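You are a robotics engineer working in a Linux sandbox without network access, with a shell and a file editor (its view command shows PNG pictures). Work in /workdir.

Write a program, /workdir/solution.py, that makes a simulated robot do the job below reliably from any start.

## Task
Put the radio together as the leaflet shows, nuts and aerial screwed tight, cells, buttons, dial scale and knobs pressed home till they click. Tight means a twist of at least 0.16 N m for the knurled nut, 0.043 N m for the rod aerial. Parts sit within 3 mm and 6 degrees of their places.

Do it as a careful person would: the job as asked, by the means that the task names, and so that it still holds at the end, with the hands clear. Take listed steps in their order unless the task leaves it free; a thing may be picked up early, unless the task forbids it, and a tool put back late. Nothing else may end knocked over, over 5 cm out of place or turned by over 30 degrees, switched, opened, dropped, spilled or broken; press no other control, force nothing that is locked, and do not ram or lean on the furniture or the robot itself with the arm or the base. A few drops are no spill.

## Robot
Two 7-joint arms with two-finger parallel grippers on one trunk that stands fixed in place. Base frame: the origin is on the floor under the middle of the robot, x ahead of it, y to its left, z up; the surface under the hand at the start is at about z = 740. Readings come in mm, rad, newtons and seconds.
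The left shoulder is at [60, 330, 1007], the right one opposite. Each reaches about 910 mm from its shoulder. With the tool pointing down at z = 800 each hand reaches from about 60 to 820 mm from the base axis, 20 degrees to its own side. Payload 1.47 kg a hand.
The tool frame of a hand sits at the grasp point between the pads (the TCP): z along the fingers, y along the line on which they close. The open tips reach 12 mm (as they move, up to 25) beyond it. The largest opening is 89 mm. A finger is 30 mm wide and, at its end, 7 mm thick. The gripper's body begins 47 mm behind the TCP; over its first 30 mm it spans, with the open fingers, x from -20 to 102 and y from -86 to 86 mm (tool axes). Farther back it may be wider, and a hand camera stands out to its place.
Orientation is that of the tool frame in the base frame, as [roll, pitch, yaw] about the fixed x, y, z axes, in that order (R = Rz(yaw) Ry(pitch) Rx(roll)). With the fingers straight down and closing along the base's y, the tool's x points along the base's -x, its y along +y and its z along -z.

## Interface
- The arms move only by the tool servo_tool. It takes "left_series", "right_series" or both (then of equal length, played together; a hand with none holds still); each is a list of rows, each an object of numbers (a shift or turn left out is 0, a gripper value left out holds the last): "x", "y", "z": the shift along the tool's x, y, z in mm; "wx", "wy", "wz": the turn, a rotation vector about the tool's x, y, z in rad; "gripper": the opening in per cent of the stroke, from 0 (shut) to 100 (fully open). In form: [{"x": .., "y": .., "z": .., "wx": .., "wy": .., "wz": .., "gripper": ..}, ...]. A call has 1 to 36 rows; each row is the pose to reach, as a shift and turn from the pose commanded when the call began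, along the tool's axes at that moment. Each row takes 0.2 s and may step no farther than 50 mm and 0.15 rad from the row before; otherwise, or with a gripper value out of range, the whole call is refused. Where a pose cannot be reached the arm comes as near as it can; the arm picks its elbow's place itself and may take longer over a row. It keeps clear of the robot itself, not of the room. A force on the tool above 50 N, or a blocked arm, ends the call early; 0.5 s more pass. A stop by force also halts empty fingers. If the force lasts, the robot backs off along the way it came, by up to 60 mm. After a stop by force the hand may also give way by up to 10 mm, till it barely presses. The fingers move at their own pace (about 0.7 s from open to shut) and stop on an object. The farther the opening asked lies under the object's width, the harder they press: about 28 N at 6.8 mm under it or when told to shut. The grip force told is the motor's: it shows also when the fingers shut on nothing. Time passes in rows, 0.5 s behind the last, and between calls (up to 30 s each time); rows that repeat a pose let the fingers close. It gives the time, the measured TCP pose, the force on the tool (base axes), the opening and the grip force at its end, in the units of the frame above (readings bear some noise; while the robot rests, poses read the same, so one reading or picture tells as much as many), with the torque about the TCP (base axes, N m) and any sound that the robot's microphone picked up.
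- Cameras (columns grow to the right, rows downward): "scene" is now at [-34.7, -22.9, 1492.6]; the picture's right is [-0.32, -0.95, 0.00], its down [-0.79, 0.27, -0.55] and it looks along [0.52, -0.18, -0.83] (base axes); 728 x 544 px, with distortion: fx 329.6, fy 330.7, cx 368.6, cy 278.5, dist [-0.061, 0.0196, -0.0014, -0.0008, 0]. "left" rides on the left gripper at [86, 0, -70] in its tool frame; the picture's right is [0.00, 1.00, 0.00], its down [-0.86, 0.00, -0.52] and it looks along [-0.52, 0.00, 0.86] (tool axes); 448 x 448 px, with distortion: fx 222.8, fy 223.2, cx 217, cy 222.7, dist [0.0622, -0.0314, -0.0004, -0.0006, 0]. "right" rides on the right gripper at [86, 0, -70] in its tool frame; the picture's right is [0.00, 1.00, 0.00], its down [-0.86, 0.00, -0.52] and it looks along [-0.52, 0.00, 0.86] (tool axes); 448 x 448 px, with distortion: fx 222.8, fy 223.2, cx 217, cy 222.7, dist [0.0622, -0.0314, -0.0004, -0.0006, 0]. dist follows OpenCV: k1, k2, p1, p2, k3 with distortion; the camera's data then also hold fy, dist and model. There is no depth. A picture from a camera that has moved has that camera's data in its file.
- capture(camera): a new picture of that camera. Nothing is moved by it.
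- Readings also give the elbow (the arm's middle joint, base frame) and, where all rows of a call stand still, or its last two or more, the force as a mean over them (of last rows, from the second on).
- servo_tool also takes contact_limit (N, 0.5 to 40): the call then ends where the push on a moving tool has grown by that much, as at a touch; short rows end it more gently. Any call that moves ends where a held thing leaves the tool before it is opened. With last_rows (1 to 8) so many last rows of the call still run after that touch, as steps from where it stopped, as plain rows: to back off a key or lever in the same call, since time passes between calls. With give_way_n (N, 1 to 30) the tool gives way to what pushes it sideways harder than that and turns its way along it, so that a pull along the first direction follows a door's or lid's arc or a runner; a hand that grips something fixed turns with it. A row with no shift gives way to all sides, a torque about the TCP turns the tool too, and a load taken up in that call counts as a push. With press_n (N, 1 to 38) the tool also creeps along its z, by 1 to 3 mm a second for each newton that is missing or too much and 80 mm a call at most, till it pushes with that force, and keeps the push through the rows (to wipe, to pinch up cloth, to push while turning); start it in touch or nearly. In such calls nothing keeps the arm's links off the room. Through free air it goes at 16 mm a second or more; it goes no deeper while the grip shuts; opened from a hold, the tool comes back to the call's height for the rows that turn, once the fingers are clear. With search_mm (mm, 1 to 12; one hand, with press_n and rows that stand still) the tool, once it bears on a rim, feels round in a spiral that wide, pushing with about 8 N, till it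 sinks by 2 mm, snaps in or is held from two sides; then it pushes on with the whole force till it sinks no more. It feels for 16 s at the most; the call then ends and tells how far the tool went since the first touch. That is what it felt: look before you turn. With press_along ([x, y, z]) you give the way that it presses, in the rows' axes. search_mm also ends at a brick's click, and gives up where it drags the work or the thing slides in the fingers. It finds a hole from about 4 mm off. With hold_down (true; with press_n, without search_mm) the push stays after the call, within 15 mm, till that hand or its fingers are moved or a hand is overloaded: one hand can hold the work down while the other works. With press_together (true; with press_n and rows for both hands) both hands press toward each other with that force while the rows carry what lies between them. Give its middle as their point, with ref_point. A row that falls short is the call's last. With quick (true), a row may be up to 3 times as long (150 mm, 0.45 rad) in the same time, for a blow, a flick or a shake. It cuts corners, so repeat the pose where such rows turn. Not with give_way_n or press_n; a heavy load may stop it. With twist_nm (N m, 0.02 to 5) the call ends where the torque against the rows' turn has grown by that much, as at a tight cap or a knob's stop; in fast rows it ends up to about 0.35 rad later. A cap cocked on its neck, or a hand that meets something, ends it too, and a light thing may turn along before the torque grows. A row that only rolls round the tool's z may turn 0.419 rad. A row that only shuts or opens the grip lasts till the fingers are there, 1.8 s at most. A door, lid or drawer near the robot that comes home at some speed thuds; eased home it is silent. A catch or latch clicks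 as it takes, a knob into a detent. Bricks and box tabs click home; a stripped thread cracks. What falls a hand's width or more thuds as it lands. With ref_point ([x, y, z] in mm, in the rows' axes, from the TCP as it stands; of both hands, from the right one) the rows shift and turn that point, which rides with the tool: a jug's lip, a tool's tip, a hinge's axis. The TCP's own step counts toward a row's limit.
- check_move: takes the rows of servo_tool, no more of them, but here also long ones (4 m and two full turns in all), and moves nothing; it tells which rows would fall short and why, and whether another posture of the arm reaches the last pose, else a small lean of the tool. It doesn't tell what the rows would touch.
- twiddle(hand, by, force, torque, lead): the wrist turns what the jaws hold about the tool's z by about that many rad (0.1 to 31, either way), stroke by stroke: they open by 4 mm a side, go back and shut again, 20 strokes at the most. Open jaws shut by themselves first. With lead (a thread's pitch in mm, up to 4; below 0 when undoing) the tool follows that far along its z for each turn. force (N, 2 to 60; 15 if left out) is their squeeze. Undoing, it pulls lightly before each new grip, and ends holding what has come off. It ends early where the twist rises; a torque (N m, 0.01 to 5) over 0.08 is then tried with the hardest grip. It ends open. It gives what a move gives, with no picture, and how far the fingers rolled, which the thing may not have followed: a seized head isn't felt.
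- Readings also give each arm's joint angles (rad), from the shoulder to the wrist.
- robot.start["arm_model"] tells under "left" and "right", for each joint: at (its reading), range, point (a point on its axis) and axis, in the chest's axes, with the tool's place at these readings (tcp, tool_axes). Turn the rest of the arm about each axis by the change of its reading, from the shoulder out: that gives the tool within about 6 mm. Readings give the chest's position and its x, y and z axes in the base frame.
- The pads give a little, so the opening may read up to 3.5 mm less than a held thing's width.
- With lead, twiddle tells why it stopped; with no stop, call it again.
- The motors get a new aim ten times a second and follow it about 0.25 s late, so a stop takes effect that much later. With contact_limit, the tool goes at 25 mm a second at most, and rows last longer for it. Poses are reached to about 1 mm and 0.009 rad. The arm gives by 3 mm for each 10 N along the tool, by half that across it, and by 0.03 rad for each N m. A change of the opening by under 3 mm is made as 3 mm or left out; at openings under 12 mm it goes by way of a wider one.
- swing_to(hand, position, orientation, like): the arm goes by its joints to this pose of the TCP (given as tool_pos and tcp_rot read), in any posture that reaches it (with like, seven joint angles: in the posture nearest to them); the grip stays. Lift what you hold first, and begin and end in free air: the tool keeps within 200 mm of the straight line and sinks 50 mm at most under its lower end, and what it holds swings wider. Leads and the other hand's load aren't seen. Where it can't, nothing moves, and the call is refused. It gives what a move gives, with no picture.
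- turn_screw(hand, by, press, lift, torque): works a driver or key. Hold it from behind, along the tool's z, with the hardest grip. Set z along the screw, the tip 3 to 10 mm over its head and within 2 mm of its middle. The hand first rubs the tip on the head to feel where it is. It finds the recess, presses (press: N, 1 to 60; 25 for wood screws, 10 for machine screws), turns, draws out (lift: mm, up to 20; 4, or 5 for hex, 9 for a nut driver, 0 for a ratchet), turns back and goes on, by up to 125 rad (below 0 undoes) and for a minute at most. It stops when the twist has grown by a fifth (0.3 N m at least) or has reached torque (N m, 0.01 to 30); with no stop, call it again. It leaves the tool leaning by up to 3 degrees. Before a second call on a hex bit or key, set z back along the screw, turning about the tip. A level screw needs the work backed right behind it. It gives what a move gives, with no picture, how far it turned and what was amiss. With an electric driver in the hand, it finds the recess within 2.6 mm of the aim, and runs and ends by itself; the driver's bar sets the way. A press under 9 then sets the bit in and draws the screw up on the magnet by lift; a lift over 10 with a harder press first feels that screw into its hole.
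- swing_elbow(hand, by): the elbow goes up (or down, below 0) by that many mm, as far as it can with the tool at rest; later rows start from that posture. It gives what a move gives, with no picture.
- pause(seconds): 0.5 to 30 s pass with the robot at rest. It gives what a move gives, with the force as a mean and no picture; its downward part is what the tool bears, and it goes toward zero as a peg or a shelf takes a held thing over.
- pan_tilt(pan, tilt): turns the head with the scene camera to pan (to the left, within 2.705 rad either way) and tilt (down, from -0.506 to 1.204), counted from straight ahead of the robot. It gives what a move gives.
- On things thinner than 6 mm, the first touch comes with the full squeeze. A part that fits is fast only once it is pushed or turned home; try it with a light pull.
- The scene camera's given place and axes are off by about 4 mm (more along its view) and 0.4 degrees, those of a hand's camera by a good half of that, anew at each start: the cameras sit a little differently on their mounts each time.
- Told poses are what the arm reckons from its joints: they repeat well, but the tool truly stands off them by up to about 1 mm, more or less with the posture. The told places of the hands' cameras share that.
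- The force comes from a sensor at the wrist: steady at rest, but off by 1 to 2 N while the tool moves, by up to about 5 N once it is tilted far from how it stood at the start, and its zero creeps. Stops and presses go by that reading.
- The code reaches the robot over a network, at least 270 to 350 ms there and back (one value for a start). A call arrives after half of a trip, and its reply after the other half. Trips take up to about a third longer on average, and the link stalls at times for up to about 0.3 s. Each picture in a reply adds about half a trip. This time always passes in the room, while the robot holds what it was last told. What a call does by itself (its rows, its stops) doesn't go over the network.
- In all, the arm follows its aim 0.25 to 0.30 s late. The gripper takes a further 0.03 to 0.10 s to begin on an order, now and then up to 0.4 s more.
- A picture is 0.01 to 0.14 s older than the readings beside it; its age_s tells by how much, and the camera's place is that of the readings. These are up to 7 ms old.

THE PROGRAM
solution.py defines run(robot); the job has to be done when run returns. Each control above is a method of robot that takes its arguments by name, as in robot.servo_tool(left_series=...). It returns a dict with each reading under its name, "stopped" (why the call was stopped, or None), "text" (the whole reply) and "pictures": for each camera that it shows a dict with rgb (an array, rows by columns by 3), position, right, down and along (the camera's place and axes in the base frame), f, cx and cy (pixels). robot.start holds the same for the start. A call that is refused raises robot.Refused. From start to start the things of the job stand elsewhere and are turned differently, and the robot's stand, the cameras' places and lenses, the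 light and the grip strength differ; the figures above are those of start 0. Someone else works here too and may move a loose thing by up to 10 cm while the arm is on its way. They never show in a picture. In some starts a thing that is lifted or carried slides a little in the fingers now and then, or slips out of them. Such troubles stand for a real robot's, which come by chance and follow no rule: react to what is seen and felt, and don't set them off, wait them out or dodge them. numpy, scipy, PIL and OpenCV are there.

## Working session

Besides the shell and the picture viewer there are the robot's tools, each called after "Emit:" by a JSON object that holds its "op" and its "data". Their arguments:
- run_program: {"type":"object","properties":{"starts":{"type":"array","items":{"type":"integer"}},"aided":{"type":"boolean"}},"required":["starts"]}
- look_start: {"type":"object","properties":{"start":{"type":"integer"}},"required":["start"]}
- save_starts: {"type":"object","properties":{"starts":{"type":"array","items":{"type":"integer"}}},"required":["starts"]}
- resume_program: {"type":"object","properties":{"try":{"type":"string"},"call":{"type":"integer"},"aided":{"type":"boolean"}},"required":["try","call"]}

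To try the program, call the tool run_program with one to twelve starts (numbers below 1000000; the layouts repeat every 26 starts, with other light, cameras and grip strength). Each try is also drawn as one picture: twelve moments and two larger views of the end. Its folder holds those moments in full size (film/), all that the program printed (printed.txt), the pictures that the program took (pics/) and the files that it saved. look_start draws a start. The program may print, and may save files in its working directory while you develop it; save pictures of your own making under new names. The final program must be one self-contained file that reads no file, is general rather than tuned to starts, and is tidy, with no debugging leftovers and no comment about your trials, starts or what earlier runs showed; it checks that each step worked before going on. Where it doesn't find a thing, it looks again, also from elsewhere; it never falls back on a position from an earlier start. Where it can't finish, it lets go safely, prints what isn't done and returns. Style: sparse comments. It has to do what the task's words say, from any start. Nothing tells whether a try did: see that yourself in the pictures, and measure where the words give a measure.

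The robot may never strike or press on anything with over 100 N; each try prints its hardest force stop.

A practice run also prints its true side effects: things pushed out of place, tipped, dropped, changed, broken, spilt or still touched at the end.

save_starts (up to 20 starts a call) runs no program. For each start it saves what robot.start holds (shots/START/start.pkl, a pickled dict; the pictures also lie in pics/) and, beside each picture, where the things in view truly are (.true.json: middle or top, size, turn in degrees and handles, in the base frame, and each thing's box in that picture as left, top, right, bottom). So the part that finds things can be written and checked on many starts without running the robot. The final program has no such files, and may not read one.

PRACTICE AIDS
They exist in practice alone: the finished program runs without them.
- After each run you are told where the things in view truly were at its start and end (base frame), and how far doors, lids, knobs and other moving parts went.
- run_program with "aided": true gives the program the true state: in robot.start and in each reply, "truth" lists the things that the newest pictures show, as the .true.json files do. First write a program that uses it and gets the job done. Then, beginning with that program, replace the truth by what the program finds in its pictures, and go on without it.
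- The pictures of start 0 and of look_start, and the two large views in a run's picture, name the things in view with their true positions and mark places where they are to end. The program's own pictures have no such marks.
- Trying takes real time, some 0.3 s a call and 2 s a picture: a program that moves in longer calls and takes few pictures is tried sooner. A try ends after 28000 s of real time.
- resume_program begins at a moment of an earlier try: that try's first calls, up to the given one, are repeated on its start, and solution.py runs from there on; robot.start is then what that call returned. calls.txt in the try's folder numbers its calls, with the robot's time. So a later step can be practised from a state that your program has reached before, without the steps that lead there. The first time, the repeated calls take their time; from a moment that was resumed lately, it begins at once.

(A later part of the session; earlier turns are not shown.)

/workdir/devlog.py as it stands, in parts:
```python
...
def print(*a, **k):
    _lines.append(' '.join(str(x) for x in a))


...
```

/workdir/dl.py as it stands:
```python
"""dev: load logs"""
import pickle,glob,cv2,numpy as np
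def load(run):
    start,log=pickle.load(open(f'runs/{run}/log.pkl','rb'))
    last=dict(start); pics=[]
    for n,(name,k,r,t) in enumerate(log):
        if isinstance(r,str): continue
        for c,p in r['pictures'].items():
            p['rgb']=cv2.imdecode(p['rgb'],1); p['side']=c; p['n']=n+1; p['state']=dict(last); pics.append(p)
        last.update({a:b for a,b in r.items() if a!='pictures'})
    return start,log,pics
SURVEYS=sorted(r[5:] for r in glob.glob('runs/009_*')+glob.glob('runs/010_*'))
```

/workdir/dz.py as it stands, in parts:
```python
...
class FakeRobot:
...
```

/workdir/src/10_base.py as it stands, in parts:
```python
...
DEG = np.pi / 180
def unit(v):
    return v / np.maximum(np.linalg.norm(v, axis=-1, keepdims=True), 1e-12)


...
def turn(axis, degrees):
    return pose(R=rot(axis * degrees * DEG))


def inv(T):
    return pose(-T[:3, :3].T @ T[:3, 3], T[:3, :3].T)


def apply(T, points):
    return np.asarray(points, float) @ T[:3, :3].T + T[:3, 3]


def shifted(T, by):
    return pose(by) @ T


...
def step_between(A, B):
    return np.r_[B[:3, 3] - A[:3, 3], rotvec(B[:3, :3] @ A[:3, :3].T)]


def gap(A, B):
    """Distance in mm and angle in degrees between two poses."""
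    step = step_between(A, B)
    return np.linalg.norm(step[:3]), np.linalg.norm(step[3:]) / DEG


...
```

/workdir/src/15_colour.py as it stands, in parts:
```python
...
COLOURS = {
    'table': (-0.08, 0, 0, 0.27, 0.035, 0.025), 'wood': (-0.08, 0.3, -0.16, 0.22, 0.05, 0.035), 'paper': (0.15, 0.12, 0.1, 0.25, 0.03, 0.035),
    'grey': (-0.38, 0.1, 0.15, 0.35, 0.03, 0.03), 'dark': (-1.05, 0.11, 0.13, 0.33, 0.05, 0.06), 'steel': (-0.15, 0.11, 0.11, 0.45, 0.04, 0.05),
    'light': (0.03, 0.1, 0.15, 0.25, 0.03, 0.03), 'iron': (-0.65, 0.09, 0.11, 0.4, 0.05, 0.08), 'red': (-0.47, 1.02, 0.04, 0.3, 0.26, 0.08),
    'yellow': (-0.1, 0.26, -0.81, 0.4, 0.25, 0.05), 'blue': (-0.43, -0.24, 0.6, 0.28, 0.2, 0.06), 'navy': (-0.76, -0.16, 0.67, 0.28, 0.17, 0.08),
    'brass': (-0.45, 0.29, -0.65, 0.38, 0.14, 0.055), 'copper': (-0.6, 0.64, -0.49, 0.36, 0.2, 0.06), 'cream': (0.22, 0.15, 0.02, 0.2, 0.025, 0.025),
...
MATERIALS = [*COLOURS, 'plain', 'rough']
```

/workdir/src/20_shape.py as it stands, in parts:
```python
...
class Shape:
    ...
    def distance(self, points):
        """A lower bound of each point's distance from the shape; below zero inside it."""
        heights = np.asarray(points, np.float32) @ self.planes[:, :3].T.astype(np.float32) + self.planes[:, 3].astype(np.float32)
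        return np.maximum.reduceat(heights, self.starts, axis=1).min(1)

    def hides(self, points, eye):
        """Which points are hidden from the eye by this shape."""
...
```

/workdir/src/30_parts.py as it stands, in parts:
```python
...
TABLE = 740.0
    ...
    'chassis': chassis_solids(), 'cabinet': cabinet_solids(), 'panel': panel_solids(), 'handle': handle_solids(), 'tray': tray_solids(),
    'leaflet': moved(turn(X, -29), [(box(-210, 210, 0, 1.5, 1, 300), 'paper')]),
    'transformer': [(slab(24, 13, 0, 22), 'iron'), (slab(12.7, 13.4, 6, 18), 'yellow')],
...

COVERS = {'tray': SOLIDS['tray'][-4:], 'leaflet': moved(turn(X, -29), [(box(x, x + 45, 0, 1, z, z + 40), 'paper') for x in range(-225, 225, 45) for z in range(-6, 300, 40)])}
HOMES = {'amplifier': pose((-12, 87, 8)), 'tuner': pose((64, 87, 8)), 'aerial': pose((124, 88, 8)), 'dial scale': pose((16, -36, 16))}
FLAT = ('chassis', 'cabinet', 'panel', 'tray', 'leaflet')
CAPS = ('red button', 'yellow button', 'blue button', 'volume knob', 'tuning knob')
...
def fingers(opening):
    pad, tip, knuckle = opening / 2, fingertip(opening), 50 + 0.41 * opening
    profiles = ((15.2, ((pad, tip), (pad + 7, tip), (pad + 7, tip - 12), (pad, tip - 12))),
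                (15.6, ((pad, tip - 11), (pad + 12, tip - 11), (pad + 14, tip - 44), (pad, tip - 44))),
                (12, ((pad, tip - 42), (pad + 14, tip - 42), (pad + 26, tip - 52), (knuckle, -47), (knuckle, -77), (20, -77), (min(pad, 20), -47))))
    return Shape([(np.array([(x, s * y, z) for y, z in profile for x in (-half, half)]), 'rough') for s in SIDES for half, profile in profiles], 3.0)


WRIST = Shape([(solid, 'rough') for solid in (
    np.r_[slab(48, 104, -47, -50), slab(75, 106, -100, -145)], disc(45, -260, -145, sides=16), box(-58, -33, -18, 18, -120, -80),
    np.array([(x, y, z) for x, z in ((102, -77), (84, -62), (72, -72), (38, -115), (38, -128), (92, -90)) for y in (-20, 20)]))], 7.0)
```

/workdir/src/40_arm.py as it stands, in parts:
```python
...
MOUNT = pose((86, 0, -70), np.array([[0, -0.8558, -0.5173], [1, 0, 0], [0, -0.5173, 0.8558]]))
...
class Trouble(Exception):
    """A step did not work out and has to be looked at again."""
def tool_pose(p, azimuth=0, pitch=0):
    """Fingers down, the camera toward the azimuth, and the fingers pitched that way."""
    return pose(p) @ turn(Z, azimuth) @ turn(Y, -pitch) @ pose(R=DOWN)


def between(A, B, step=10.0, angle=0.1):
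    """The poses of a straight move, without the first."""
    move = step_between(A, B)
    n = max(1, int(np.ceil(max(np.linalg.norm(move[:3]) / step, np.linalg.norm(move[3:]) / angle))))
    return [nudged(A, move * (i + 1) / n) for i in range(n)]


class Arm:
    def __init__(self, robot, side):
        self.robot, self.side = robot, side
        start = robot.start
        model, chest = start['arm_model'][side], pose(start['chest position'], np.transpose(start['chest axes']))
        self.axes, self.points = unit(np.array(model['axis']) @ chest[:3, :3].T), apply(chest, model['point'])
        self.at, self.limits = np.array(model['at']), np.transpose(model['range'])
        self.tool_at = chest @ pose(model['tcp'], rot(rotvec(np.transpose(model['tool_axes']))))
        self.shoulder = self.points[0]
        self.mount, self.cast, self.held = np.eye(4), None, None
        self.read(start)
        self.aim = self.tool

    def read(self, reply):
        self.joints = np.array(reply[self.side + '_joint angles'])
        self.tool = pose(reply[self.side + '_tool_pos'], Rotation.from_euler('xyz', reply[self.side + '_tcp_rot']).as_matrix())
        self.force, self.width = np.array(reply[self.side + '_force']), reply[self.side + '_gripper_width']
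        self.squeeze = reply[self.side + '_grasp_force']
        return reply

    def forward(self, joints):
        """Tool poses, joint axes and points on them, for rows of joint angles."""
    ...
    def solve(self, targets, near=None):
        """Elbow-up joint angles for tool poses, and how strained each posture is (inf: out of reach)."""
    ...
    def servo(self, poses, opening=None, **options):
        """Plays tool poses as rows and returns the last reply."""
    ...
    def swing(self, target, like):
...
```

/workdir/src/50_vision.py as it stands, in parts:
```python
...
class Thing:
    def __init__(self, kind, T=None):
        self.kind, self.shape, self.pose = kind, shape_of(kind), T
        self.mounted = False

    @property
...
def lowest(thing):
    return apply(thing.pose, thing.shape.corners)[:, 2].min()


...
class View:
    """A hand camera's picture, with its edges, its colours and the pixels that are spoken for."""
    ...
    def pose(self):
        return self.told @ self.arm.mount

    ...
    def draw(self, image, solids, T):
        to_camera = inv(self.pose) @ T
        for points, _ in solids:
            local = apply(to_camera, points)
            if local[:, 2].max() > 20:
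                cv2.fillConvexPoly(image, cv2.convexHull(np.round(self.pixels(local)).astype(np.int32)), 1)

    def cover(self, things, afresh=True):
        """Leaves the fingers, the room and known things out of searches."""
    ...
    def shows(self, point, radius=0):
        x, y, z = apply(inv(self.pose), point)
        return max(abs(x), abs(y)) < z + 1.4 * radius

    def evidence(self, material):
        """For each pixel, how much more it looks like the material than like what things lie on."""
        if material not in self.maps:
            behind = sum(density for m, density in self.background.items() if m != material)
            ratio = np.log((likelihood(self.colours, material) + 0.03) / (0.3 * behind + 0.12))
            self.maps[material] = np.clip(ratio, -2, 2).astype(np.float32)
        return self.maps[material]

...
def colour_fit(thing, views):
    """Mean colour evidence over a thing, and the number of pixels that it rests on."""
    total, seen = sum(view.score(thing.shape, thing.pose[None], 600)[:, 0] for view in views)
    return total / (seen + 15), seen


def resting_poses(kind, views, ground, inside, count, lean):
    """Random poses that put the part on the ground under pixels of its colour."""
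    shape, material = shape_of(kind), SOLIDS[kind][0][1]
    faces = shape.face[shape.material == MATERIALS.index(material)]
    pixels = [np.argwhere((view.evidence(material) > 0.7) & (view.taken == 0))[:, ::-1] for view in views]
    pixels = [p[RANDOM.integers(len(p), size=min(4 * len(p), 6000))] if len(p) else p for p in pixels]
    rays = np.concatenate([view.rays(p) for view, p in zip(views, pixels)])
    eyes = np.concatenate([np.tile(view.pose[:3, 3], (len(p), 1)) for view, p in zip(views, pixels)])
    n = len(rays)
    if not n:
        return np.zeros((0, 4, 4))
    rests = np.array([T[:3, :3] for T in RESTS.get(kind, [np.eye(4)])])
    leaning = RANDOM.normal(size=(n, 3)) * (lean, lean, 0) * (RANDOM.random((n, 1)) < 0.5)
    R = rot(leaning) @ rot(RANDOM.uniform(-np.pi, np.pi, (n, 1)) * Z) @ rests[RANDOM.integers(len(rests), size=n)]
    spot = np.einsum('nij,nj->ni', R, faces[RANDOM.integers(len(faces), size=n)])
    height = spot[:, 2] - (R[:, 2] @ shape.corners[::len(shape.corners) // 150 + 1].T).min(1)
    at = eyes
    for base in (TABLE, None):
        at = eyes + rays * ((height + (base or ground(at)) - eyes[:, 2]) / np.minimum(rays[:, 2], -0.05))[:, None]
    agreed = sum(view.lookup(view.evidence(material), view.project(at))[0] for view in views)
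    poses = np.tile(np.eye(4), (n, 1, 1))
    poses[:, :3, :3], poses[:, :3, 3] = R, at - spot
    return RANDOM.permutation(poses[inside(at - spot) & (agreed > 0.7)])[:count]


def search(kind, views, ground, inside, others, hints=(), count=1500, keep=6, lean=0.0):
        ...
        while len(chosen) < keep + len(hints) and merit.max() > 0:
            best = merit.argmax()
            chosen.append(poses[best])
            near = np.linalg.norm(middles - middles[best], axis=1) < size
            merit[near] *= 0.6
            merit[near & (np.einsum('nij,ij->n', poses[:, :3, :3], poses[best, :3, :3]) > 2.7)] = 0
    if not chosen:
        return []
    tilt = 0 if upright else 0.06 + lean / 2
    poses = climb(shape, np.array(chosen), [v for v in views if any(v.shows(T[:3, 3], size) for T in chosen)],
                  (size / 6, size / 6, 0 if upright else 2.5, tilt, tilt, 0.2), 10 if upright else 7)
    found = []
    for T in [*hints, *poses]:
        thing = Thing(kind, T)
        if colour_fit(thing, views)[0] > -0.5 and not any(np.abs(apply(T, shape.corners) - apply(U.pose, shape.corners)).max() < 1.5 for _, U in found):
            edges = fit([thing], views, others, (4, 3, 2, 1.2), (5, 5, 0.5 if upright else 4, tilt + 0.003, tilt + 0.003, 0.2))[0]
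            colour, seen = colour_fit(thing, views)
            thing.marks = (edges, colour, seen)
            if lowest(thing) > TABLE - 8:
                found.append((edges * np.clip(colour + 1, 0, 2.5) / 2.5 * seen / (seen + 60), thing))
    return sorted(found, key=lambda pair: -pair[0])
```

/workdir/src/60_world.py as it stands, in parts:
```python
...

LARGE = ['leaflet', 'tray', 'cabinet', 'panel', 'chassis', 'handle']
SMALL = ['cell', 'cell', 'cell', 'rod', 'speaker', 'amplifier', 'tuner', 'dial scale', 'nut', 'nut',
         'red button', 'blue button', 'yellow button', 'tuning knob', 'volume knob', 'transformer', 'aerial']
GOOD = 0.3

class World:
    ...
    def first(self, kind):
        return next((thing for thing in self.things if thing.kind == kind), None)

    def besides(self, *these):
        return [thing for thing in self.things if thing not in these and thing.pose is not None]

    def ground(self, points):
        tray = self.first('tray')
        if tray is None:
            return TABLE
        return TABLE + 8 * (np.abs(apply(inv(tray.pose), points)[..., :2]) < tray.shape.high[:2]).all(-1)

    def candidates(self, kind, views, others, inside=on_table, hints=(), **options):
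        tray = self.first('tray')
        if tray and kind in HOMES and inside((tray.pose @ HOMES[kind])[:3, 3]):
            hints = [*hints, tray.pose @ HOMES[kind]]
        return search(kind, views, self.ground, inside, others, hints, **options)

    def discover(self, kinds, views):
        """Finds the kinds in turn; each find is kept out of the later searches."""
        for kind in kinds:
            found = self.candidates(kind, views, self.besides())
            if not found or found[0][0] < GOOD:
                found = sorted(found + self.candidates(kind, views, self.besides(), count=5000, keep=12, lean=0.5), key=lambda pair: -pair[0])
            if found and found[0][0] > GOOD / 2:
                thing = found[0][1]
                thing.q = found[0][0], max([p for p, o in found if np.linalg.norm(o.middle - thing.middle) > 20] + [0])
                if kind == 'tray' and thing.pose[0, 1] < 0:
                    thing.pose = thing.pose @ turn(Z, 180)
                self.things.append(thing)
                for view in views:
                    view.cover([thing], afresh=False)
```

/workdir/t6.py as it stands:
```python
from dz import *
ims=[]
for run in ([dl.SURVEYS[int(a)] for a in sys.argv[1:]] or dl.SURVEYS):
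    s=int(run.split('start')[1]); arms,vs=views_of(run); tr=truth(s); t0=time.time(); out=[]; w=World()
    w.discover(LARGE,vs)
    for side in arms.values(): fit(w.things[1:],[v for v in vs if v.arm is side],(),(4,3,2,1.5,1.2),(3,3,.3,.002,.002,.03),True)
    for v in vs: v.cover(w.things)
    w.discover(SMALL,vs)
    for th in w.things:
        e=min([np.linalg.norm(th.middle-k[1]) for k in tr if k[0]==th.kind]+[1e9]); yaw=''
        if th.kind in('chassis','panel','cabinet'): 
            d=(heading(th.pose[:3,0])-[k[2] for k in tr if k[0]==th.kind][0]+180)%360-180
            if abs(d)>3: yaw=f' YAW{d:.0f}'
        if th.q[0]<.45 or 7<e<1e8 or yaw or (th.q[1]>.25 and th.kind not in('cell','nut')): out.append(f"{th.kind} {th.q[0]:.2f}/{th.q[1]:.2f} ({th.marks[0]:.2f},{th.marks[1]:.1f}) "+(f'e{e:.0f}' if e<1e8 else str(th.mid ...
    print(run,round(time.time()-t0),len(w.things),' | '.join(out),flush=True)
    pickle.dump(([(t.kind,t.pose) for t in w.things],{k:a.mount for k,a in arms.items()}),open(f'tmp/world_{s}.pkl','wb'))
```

```bash
cd /workdir && python3 - <<'E'
s=open('src/50_vision.py').read()
s=s.replace('''def resting_poses(''','''def spill(thing, views):
    """The share of a thing's surroundings that has its main colours too, as it would have inside something larger."""
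    alike, whole = 0, 10
    materials = [MATERIALS[k] for k in np.flatnonzero(np.bincount(thing.shape.material) > 0.2 * len(thing.shape.material))]
    for view in views:
        if view.shows(thing.middle, thing.shape.radius):
            mask = np.zeros_like(view.taken)
            view.draw(mask, thing.shape.solids, thing.pose)
            ring = (cv2.dilate(mask, np.ones((11, 11))) > cv2.dilate(mask, np.ones((5, 5)))) & (view.taken == 0)
            alike += np.any([view.evidence(m)[ring] > 1 for m in materials if m in COLOURS], axis=0).sum()
            whole += ring.sum()
    return alike / whole


def judge(thing, views, edges):
    """How well the pictures bear out a thing's pose, from 0 to about 0.8."""
    colour, seen = colour_fit(thing, views)
    thing.marks = (edges, colour, spill(thing, views))
    return edges * np.clip(colour + 1, 0, 2.2) / 2.2 * seen / (seen + 40) * np.clip(1.1 - 1.5 * spill(thing, views), 0, 1)


def resting_poses(''')
s=s.replace("""            colour, seen = colour_fit(thing, views)
            thing.marks = (edges, colour, seen)
            if lowest(thing) > TABLE - 8:
                found.append((edges * np.clip(colour + 1, 0, 2.5) / 2.5 * seen / (seen + 60), thing))""","""            if -8 < lowest(thing) - ground(thing.middle) + 8 * (lean > 0) < 22:
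                found.append((judge(thing, views, edges), thing))""")
s=s.replace("RANDOM.uniform(-np.pi, np.pi, (n, 1)) * Z","RANDOM.uniform(*HEADINGS.get(kind, (-180, 180)), (n, 1)) * DEG * Z")
s=s.replace("(size / 6, size / 6, 0 if upright else 2.5, tilt, tilt, 0.2), 10 if upright else 7)","(size / 6, size / 6, 0 if upright else 2.5, tilt, tilt, 0.2), *((11, 30, 500) if upright else (7, 40, 200)))")
open('src/50_vision.py','w').write(s)
s=open('src/30_parts.py').read()
s=s.replace("[(box(-210, 210, 0, 1.5, 1, 300), 'paper')]","[(box(-210, 210, 0, 1.5, 1, 120), 'paper')]")
s=s.replace("range(-6, 300, 40)","range(-12, 300, 40)")
s=s.replace("FLAT = (","HEADINGS = {'tray': (-135, -45), 'leaflet': (-125, -55)}\nFLAT = (")
open('src/30_parts.py','w').write(s)
s=open('src/15_colour.py').read()
s=s.replace("'paper': (0.15, 0.12, 0.1, 0.25, 0.03, 0.035)","'paper': (0, 0.13, 0.09, 0.45, 0.07, 0.07)")
open('src/15_colour.py','w').write(s)
s=open('src/60_world.py').read()
s=s.replace("""                if kind == 'tray' and thing.pose[0, 1] < 0:
                    thing.pose = thing.pose @ turn(Z, 180)
""","").replace("['leaflet', 'tray', ","['tray', 'leaflet', ")
open('src/60_world.py','w').write(s)
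E
sed -i "s/if th.q\[0\]<.45 or 7<e<1e8/if th.q[0]<.42 or th.kind=='leaflet' or 10<e<1e8/; s/{th.marks\[1\]:.1f})/{th.marks[1]:.1f},{th.marks[2]:.2f})/" t6.py
export OMP_NUM_THREADS=1 OPENBLAS_NUM_THREADS=1; python3 t6.py 0 1 2 3 4 5 > tmp/o1 & python3 t6.py 6 7 8 9 10 11; wait; cat tmp/o1
```

```text
010_start16 17 23 leaflet 0.72/0.08 (0.80,1.7,0.13) [ 832. -261.  792.] | tuning knob 0.40/0.02 (0.42,1.3,0.00) [ 442. -527.  750.] | volume knob 0.34/0.17 (0.38,1.1,0.00) [441.  -1. 749.]
010_start18 15 23 leaflet 0.54/0.09 (0.63,1.6,0.16) [ 822. -250.  792.] | dial scale 0.66/0.41 (0.67,1.8,0.00) [582. -39. 761.]
010_start21 17 23 leaflet 0.72/0.12 (0.80,1.8,0.13) [ 780. -223.  797.] | aerial 0.50/0.28 (0.63,0.8,0.03) [ 657. -146.  805.]
010_start25 15 23 leaflet 0.78/0.10 (0.85,1.6,0.12) [ 807. -226.  794.] | speaker 0.60/0.28 (0.61,1.8,0.00) e2 | volume knob 0.58/0.27 (0.60,1.2,0.00) [528. 209. 748.] | aerial 0.44/0.27 (0.64,0.6,0.05) [ 657. -150.  805.]
010_start6 15 23 leaflet 0.58/0.04 (0.79,1.7,0.24) [ 809. -250.  793.]
010_start9 16 23 leaflet 0.76/0.03 (0.91,1.9,0.18) [ 771. -291.  794.] | cabinet 0.72/0.00 (0.72,1.4,0.00) e2 YAW180 | panel 0.74/0.29 (0.74,1.8,0.00) e2 | volume knob 0.25/0.00 (0.34,0.6,0.00) [583.  51. 765.] | transformer 0.20/0.10 (0.43,1.8,0.39) e609 | aerial 0.49/0.28 (0.64,0.8,0.02) [ 657. -148.  803.]
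009_start1 15 21 leaflet 0.69/0.05 (0.82,1.7,0.18) [ 789. -325.  793.] | amplifier 0.52/0.16 (0.56,1.4,0.01) e11 | dial scale 0.65/0.46 (0.66,1.6,0.00) [ 534. -142.  758.]
009_start17 14 23 leaflet 0.77/0.05 (0.87,1.8,0.14) [ 799. -209.  792.] | speaker 0.69/0.36 (0.69,1.7,0.01) e4 | nut 0.34/0.00 (0.35,1.2,0.00) e5 | volume knob 0.40/0.37 (0.44,1.1,0.00) [ 361. -194.  744.] | transformer 0.62/0.26 (0.67,1.1,0.00) e4
009_start19 14 23 leaflet 0.82/0.05 (0.88,1.7,0.12) [ 809. -228.  795.] | speaker 0.37/0.29 (0.38,1.8,0.06) e13 | volume knob 0.52/0.39 (0.66,0.8,0.00) [371. 142. 750.]
009_start7 15 23 leaflet 0.64/0.05 (0.78,1.8,0.19) [ 795. -202.  792.] | speaker 0.69/0.29 (0.69,1.8,0.00) e1 | dial scale 0.72/0.39 (0.73,1.7,0.00) [533. -40. 759.]
010_start0 15 23 leaflet 0.48/0.46 (0.61,1.7,0.20) [ 802. -194.  793.] | panel 0.75/0.36 (0.75,1.8,0.00) e3 | speaker 0.61/0.32 (0.62,1.6,0.00) e4
010_start10 19 23 tray 0.17/0.06 (0.21,1.8,0.18) [565. -30. 760.] | leaflet 0.47/0.29 (0.75,1.9,0.31) [ 774. -210.  792.] | dial scale 0.67/0.33 (0.68,1.7,0.00) [533. -41. 759.] | volume knob 0.54/0.30 (0.65,0.9,0.00) [363. -34. 748.]
```

```bash
cd /workdir && python3 - <<'E'
s=open('src/30_parts.py').read()
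s=s.replace("[(box(-210, 210, 0, 1.5, 1, 120), 'paper')]","[(box(-210, 210, 0, 1.5, 1, 120), 'paper'), (box(-210, 210, 0, 1.5, 120, 300), 'rough')]")
open('src/30_parts.py','w').write(s)
s=open('src/50_vision.py').read()
# flat search when there is no lean
s=s.replace("""    tilt = 0 if upright else 0.06 + lean / 2
""","""    tilt = 0 if upright else lean / 2
""").replace("(size / 6, size / 6, 0 if upright else 2.5, tilt, tilt, 0.2)","(size / 6, size / 6, 8 * tilt, tilt, tilt, 0.25)")
s=s.replace("(5, 5, 0.5 if upright else 4, tilt + 0.003, tilt + 0.003, 0.2))[0]","(5, 5, 0.5, 0.003, 0.003, 0.2) if upright else (5, 5, 4, *[tilt + 0.05] * 2, 0.2))[0]")
s=s.replace("        self.mounted = False\n","        self.mounted, self.quality = False, 0.0\n")
s=s.replace("""                found.append((judge(thing, views, edges), thing))
    return sorted(found, key=lambda pair: -pair[0])""","""                thing.quality = judge(thing, views, edges)
                found.append(thing)
    return sorted(found, key=lambda thing: -thing.quality)""").replace("for _, U in found)","for U in found)")
open('src/50_vision.py','w').write(s)
s=open('src/60_world.py').read()
i=s.index("    def discover")
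s=s[:i]+'''    def discover(self, kinds, views):
        """Finds the kinds in turn; each good find is kept out of the later searches."""
        for kind in kinds:
            found = self.candidates(kind, views, self.besides())
            if not found or found[0].quality < GOOD + 0.1:
                found += self.candidates(kind, views, self.besides(), count=4000, keep=10, lean=0.5)
            thing = max(found, key=lambda thing: thing.quality, default=Thing(kind))
            if thing.quality < GOOD / 2:
                thing.pose = None
            self.things.append(thing)
            if thing.pose is not None and (thing.quality > GOOD or kind in LARGE):
                for view in views:
                    view.cover([thing], afresh=False)

    def clearance(self, points, things, limit=30.0):
        """How far points stay from the table, the walls and things, up to the limit."""
        low, high = points.min(0), points.max(0)
        least = min(limit, low[2] - TABLE, low[1] + 930, 1000 - high[0])
        for thing in things:
            shape, middle = thing.shape, thing.middle
            if np.linalg.norm(middle - np.clip(middle, low, high)) < shape.radius + least:
                local = apply(inv(thing.pose), points)
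                local = local[(np.abs(local - shape.middle) < shape.high - shape.middle + max(least, 0)).all(1)]
                if len(local):
                    least = min(least, shape.distance(local[::len(local) // 4000 + 1]).min())
        return least


'''
s=s.replace("GOOD = 0.3","GOOD = 0.35").replace("if thing.kind == kind), None)","if thing.kind == kind and thing.pose is not None), None)")
open('src/60_world.py','w').write(s)
E
cat > src/70_hand.py <<'E'
# ---------------------------------------------------------------- hands

class Hand(Arm):
    """An arm that knows the table: it keeps clear of things, looks at them and carries them."""

    def __init__(self, robot, side, world):
        self.world, self.held, self.grip, self.held_width = world, None, None, 0
        super().__init__(robot, side)
        self.park = tool_pose((300, 430 if side == 'left' else -520, 1060), 20 if side == 'left' else -30)
        self.other = None

    def read(self, reply):
        super().read(reply)
        if self.held:
            self.held.pose = self.tool @ self.grip
        return reply

    def outline(self, opening=None):
        shapes = fingers(round(max(self.width, 0) if opening is None else opening)), WRIST
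        points = [shape.face for shape in shapes] + [shape.corners for shape in shapes]
        if self.held and opening is None:
            points += [apply(self.grip, self.held.shape.face[:800]), apply(self.grip, self.held.shape.corners)]
        return np.concatenate(points).astype(np.float32)

    def clearance(self, poses, opening=None, ignore=(), limit=30.0):
        points, things = self.outline(opening), self.world.besides(self.held, *ignore)
        for T in poses:
            limit = self.world.clearance(apply(T, points), things, limit)
            if limit < -1:
                break
        return limit

    def check(self, reply):
        """Raises where a free move was stopped or the load is gone."""
        if self.held and self.width < self.held_width - max(1.0, min(4, self.held_width / 2)):
            kind, self.held = self.held.kind, None
            raise Trouble(f'the {kind} slipped out of the {self.side} hand')
        if reply['stopped']:
            raise Trouble(f'the {self.side} hand was stopped: {reply["stopped"]}')

    def glide(self, *targets, step=30, opening=None):
        poses = [T for A, B in zip((self.aim, *targets), targets) for T in between(A, B, step, 0.12)]
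        self.check(self.servo(poses, opening))

    def open_to(self, opening):
        if abs(self.width - opening) > 1.5:
            self.servo([self.aim], opening)

    def posture(self, target):
        """Joint angles for a pose, near the present ones where that strains the arm no more than need be."""
        (fresh, fresh_strain), (near, near_strain) = self.solve(target), self.solve(target, self.joints)
        if np.isinf(min(fresh_strain[0], near_strain[0])):
            raise Trouble(f'the {self.side} hand cannot reach {target[:3, 3].round()}')
        return near[0] if near_strain[0] < fresh_strain[0] + 0.5 else fresh[0]

    def raised(self, T, joints, height):
        """The pose lifted to a height and drawn in as far as reach asks, with its joint angles."""
        if T[2, 3] >= height:
            return T, joints
        inward = unit((self.shoulder - T[:3, 3]) * (1, 1, 0))
        poses = [shifted(T, Z * (height - T[2, 3]) + inward * d) for d in (0, 15, 30, 50, 80, 120)]
        angles, strain = self.solve(poses, joints)
        best = np.argmin(strain + 0.1 * np.arange(len(poses)))
        return poses[best], angles[best]

    def go(self, target):
        """Moves to a pose in free air, over whatever stands in the way."""
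        goal = self.posture(target)
        if self.other and np.linalg.norm(self.other.tool[:3, 3] - target[:3, 3]) < 450 and not self.other.held:
            self.other.rest()
        margin = min(12, self.clearance([self.tool, target]) - 1.5)
        if np.abs(goal - self.joints).max() < 0.5 and self.clearance(between(self.tool, target)) > margin:
            return self.glide(target)
        for height in range(780, 1100, 30):
            (A, start), (B, end) = self.raised(self.tool, self.joints, height), self.raised(target, goal, height)
            angles = np.linspace(start, end, 3 + int(np.abs(end - start).max() * 5 + gap(A, B)[0] / 25))
            path = self.forward(angles)[0]
            if self.clearance(path) > 22 and self.clearance(between(self.tool, A, 15) + between(B, target, 15)) > margin:
                break
        if A is not self.tool:
            self.glide(A, step=40)
        if np.linalg.norm(path[len(path) // 2, :3, 3] - (A + B)[:3, 3] / 2) > 110:
            self.check(self.swing(path[len(path) // 2], angles[len(path) // 2]))
        self.check(self.swing(B, end))
        if B is not target:
            self.glide(target, step=40)

    def rest(self):
        if gap(self.tool, self.park)[0] > 20:
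            other, self.other = self.other, None
            try:
                self.go(self.park)
            finally:
                self.other = other

    def look(self, target=None):
        if target is not None:
            self.go(target)
        view = View(self, self.robot.capture(camera=self.side)['pictures'][self.side])
        self.tool = view.tool
        if self.held:
            self.held.pose = self.tool @ self.grip
        return view

    def viewpoints(self, point, distance, pitches=(0, 25, 50), azimuths=range(0, 360, 30), ignore=()):
        """Reachable poses with the point in the clear half of the picture, the handiest first, each with its line of sight."""
        poses = [tool_pose(point, a, p) @ pose(-MOUNT[:3, 3] - distance * unit(np.array([-0.38, 0, 1]))) for p in pitches for a in azimuths]
        angles, strain = self.solve(poses)
        cost = strain + 0.08 * np.abs(angles - self.joints).max(1)
        for k in np.argsort(cost)[:np.isfinite(cost).sum()]:
            eye = (poses[k] @ MOUNT)[:3, 3]
            blocked = any(thing.shape.hides(apply(inv(thing.pose), [point]), apply(inv(thing.pose), eye))[0] for thing in self.world.besides(*ignore))
            if not blocked and self.clearance([poses[k]]) > 15:
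                yield poses[k], unit(eye - point)

    def touch(self, target, force, **options):
        """Moves slowly in a straight line till a touch; returns how far short of the target it ended."""
        self.servo(between(self.aim, target, 5), contact_limit=force, **options)
        return gap(self.tool, target)[0]

    def close_on(self, thing, width):
        self.servo([self.aim] * 2, 0)
        if not -3.5 < self.width - width < 2.5 or self.width < 0.5:
            raise Trouble(f'the fingers found {self.width} mm, not the {thing.kind}')
        self.held, self.grip, self.held_width = thing, inv(self.tool) @ thing.pose, self.width

    def let_go(self, play=5):
        self.held = None
        self.servo([self.aim] * 2, self.width + play)


E
python3 - <<'E'
s=open('src/40_arm.py').read()
s=s.replace("        self.mount, self.cast, self.held = np.eye(4), None, None\n","        self.mount, self.cast = np.eye(4), None\n")
open('src/40_arm.py','w').write(s)
E
head -5 runs/010_start0/calls.txt; tail -2 runs/010_start0/calls.txt; python3 - <<'E'
from dz import *
for s in (0,3,7,11,20):
    st=pickle.load(open(f'shots/{s}/start.pkl','rb')); r=FakeRobot(st)
    for side in('left','right'):
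        a=Arm(r,side); v=View(a,st['pictures'][side]); print(step_between(v.tool,a.tool)*[1,1,1,1e3,1e3,1e3],end='')
    print()
start,log,p=dl.load('010_start0'); print(log[1][2]['text']); print(log[2][2]['text'])
E
```

```text
1 3.4 s swing_to
2 7.6 s swing_to
3 8.0 s capture
4 10.1 s swing_to
5 10.4 s capture
20 31.3 s swing_to
21 31.6 s capture
[-0.89 -0.17 -1.09  0.52 -0.14 -0.62][-0.73 -0.07 -0.44 -0.32  0.45 -0.44]
[-0.92 -0.16 -1.13  1.58  2.36  1.01][-0.66 -0.02 -0.9   0.39  2.33  0.84]
[-0.7  -0.   -0.88  0.59 -1.39  0.54][-0.45  0.24 -0.74  0.38 -0.72 -0.01]
[-0.97 -0.33 -1.06 -1.41 -0.45 -0.8 ][-0.55  0.12 -0.76 -0.88  0.72  0.54]
[-0.77 -0.53 -0.64 -0.77 -1.84 -1.73][-0.48 -0.03 -0.54  0.   -2.06 -1.97]
clock: 7.6
left_tool_pos: [299.7, 430.1, 1079.7]
left_tcp_rot: [3.138, 0.0, 0.349]
left_force: [-0.4, 0.0, 0.1]
left_wrist_torque: [0.0, -0.06, -0.01]
left_gripper_width: 88.8
left_grasp_force: 0.1
left_joint angles: [-0.382, -0.747, -0.01, 2.342, -0.005, 1.545, -0.04]
left_elbow: [-89.0, 270.9, 1257.9]
right_tool_pos: [460.1, -160.0, 989.5]
right_tcp_rot: [-3.14, 0.004, 0.0]
right_force: [0.0, 0.4, -0.4]
right_wrist_torque: [-0.06, 0.01, 0.01]
right_gripper_width: 88.8
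right_grasp_force: 0.1
right_joint angles: [0.471, -0.127, -0.068, 2.115, -0.007, 1.157, 0.408]
right_elbow: [75.0, -326.8, 1304.1]
chest position: [-0.0, 0.0, 1007.2]
chest axes: [[1.0, 0.0, 0.0], [0.0, 1.0, 0.0], [0.0, 0.0, 1.0]]
head pan, tilt: [-0.328, 0.988]
taken
```

```bash
cd /workdir && ls && wc -l src/* && cat src/10_base.py src/15_colour.py src/20_shape.py
```

```text
ba.py
cam.py
devlog.py
dl.py
dv.py
dz.py
e1.py
e2.py
e3.py
e4.py
e5.py
e6.py
f1.py
f2.py
f3.py
lf.py
mont.py
ortho.py
pics
runs
shots
solution.py
src
start0
t1.py
t2.py
t3.py
t4.py
t5.py
t6.py
tab.py
tmp
xlib.py
   73 src/10_base.py
   15 src/15_colour.py
  110 src/20_shape.py
  128 src/30_parts.py
  110 src/40_arm.py
  315 src/50_vision.py
   58 src/60_world.py
  131 src/70_hand.py
  940 total
import functools
import itertools

import cv2
import numpy as np
from scipy.spatial import ConvexHull, cKDTree
from scipy.spatial.transform import Rotation

# Millimetres and radians throughout; a pose is a 4 x 4 matrix.
X, Y, Z = np.eye(3)
DEG = np.pi / 180


def unit(v):
    return v / np.maximum(np.linalg.norm(v, axis=-1, keepdims=True), 1e-12)


def rot(vector):
    return Rotation.from_rotvec(vector).as_matrix()


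def rotvec(R):
    return Rotation.from_matrix(R).as_rotvec()


def pose(p=(0, 0, 0), R=np.eye(3)):
    T = np.eye(4)
    T[:3, :3], T[:3, 3] = R, p
    return T


def turn(axis, degrees):
    return pose(R=rot(axis * degrees * DEG))


def inv(T):
    return pose(-T[:3, :3].T @ T[:3, 3], T[:3, :3].T)


def apply(T, points):
    return np.asarray(points, float) @ T[:3, :3].T + T[:3, 3]


def shifted(T, by):
    return pose(by) @ T


def nudged(T, step):
    """T shifted by step[:3] and turned by step[3:] about its own origin, in the outer axes."""
    return pose(T[:3, 3] + step[:3], rot(step[3:]) @ T[:3, :3])


def step_between(A, B):
    return np.r_[B[:3, 3] - A[:3, 3], rotvec(B[:3, :3] @ A[:3, :3].T)]


def gap(A, B):
    """Distance in mm and angle in degrees between two poses."""
    step = step_between(A, B)
    return np.linalg.norm(step[:3]), np.linalg.norm(step[3:]) / DEG


def align(a, b):
    """The shortest turn that takes direction a to direction b."""
    axis = np.cross(a, b)
    if np.linalg.norm(axis) < 1e-9:
        return np.eye(3) if a @ b > 0 else rot(np.pi * unit(np.cross(a, X if abs(a[0]) < 0.9 else Y)))
    return rot(unit(axis) * np.arctan2(np.linalg.norm(axis), a @ b))


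def heading(v):
    return np.arctan2(v[1], v[0]) / DEG

# Colours relative to the table top, as logarithms: brightness, red and blue over green; then their spreads
# in brightness, saturation and hue.
COLOURS = {
    'table': (-0.08, 0, 0, 0.27, 0.035, 0.025), 'wood': (-0.08, 0.3, -0.16, 0.22, 0.05, 0.035), 'paper': (0, 0.13, 0.09, 0.45, 0.07, 0.07),
    'grey': (-0.38, 0.1, 0.15, 0.35, 0.03, 0.03), 'dark': (-1.05, 0.11, 0.13, 0.33, 0.05, 0.06), 'steel': (-0.15, 0.11, 0.11, 0.45, 0.04, 0.05),
    'light': (0.03, 0.1, 0.15, 0.25, 0.03, 0.03), 'iron': (-0.65, 0.09, 0.11, 0.4, 0.05, 0.08), 'red': (-0.47, 1.02, 0.04, 0.3, 0.26, 0.08),
    'yellow': (-0.1, 0.26, -0.81, 0.4, 0.25, 0.05), 'blue': (-0.43, -0.24, 0.6, 0.28, 0.2, 0.06), 'navy': (-0.76, -0.16, 0.67, 0.28, 0.17, 0.08),
    'brass': (-0.45, 0.29, -0.65, 0.38, 0.14, 0.055), 'copper': (-0.6, 0.64, -0.49, 0.36, 0.2, 0.06), 'cream': (0.22, 0.15, 0.02, 0.2, 0.025, 0.025),
    'ivory': (0.2, 0.16, -0.15, 0.3, 0.06, 0.04), 'maroon': (-1.05, 0.72, -0.02, 0.38, 0.19, 0.07), 'olive': (-0.35, 0.1, -0.05, 0.3, 0.05, 0.04),
    'brown': (-0.47, 0.42, -0.07, 0.2, 0.08, 0.045), 'amber': (-0.65, 0.47, -0.4, 0.33, 0.18, 0.08), 'green': (-0.95, -0.2, -0.3, 0.35, 0.16, 0.18),
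    'chrome': (-0.2, 0.15, 0, 0.45, 0.13, 0.07)}
NEUTRAL = np.array([0.1, 0.14])
MATERIALS = [*COLOURS, 'plain', 'rough']



# ---------------------------------------------------------------- shapes

def box(x0, x1, y0, y1, z0, z1):
    return np.array(list(itertools.product((x0, x1), (y0, y1), (z0, z1))), float)


def slab(x, y, z0, z1, at=(0, 0)):
    return box(at[0] - x / 2, at[0] + x / 2, at[1] - y / 2, at[1] + y / 2, z0, z1)


def lathe(*profile, at=(0, 0), sides=32):
    """A convex body of revolution about z from (radius, height) pairs."""
    a = (np.arange(sides) + 0.5) * 2 * np.pi / sides
    return np.concatenate([np.c_[at[0] + r * np.cos(a), at[1] + r * np.sin(a), np.full(sides, z)] for r, z in profile])


def disc(r, z0, z1, at=(0, 0), sides=32):
    return lathe((r, z0), (r, z1), at=at, sides=sides)


def outline(x, y, r, steps=6):
    corners = ((1, 1), (-1, 1), (-1, -1), (1, -1))
    return np.array([(sx * (x / 2 - r) + r * np.cos(a), sy * (y / 2 - r) + r * np.sin(a))
                     for k, (sx, sy) in enumerate(corners) for a in (k + np.arange(steps + 1) / steps) * np.pi / 2])


def extrude(points, z0, z1):
    return np.concatenate([np.c_[points, np.full(len(points), z)] for z in (z0, z1)])


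class Shape:
    """A union of convex solids, each given as (corner points, material), with samples of its edges and faces."""

    def __init__(self, solids, spacing=2.0):
        self.solids = solids
        self.corners = np.concatenate([points for points, _ in solids])
        planes, edges, faces, first = [], [], [], 0
        for points, material in solids:
            hull = ConvexHull(points)
            equations = hull.equations
            planes.append(equations[np.unique(equations.round(4) + 0.0, axis=0, return_index=True)[1]])
            colour = MATERIALS.index(material)
            for i, triangle in enumerate(hull.simplices):
                faces.append((*(triangle + first), *equations[i, :3], colour))
                for k, j in enumerate(hull.neighbors[i]):
                    if j > i and material != 'rough' and equations[i, :3] @ equations[j, :3] < 0.9999:
                        edges.append((*(np.delete(triangle, k) + first), *equations[i, :3], *equations[j, :3], colour))
            first += len(points)
        self.planes = np.concatenate(planes)
        self.starts = np.cumsum([0] + [len(p) for p in planes[:-1]])
        self._sample_edges(np.reshape(edges, (-1, 9)), spacing)
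        self._sample_faces(np.array(faces), spacing)
        self.low, self.high = self.corners.min(0), self.corners.max(0)
        self.middle = (self.low + self.high) / 2
        self.radius = np.linalg.norm(self.corners - self.middle, axis=1).max()

    def _sample_edges(self, edges, spacing):
        ends = edges[:, :2].astype(int)
        length = np.linalg.norm(np.subtract(*self.corners[ends.T]), axis=1)
        count = np.where(length < 0.35, 0, np.maximum(np.round(length / spacing), 1)).astype(int)
        edge = np.repeat(np.arange(len(edges)), count)
        share = (np.arange(len(edge)) - np.repeat(np.cumsum(count) - count, count) + 0.5) / count[edge]
        a, b = self.corners[ends[edge].T]
        at, n1, n2 = a + (b - a) * share[:, None], edges[edge, 2:5], edges[edge, 5:8]
        crease = (n1 * n2).sum(1) < 0.85
        out = unit(n1 + n2)
        beside = [self.distance(at + 0.12 * unit(n - m * (n * m).sum(1)[:, None]) - 0.03 * m) < 0 for n, m in ((n1, n2), (n2, n1))]
        free = self.distance(at + 0.2 * out) > 0
        keep = (self.distance(at) > -0.02) & ~(crease & free & (beside[0] | beside[1]))
        keep &= free | (self.distance(at + 0.2 * unit(n1 - n2)) > 0.02) | (self.distance(at + 0.2 * unit(n2 - n1)) > 0.02)
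        self.edge_ends, self.edge_share = ends[edge][keep], share[keep]
        self.edge, self.along, self.n1, self.n2 = at[keep], unit(b - a)[keep], n1[keep], n2[keep]
        self.crease, self.edge_length = crease[keep], (length / np.maximum(count, 1))[edge][keep]

    def _sample_faces(self, faces, spacing):
        a, b, c = self.corners[faces[:, :3].astype(int).T]
        area = np.cumsum(np.linalg.norm(np.cross(b - a, c - a), axis=1) / 2)
        n = int(area[-1] / spacing ** 2) + 1
        k = np.arange(n) + 0.5
        face = np.searchsorted(area, k / n * area[-1])
        u, v = (k * 0.7548777 % 1)[:, None], (k * 0.5698403 % 1)[:, None]
        u, v = np.where(u + v > 1, 1 - u, u), np.where(u + v > 1, 1 - v, v)
        at, normal = a[face] + u * (b - a)[face] + v * (c - a)[face], faces[face, 3:6]
        keep = np.flatnonzero(self.distance(at + 0.03 * normal) > 0)
        keep = keep[np.argsort(keep * 0.618034 % 1)]
        self.face, self.normal, self.material = at[keep], normal[keep], faces[face[keep], 6].astype(int)
        self.area = area[-1] * len(keep) / n

    def distance(self, points):
        """A lower bound of each point's distance from the shape; below zero inside it."""
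        heights = np.asarray(points, np.float32) @ self.planes[:, :3].T.astype(np.float32) + self.planes[:, 3].astype(np.float32)
        return np.maximum.reduceat(heights, self.starts, axis=1).min(1)

    def hides(self, points, eye):
        """Which points are hidden from the eye by this shape."""
        normals, offsets = self.planes[:, :3].T.astype(np.float32), self.planes[:, 3].astype(np.float32) + 0.12
        here = points.astype(np.float32) @ normals + offsets
        slope = eye.astype(np.float32) @ normals + offsets - here
        t = -here / np.where(np.abs(slope) < 1e-6, 1e-6, slope)
        enter = np.maximum.reduceat(np.where(slope <= -1e-6, t, 0), self.starts, axis=1)
        leave = np.minimum.reduceat(np.where(slope > -1e-6, t, 1), self.starts, axis=1)
        return (np.maximum(enter, 0) < np.minimum(leave, 1)).any(1)

    def edges_seen(self, eye):
        to_eye = unit(eye - self.edge)
        f1, f2 = (to_eye * self.n1).sum(1), (to_eye * self.n2).sum(1)
        seen = np.flatnonzero((f1 * f2 < 0) | self.crease & (np.maximum(f1, f2) > 0))
        return seen[~self.hides(self.edge[seen], eye)]
```

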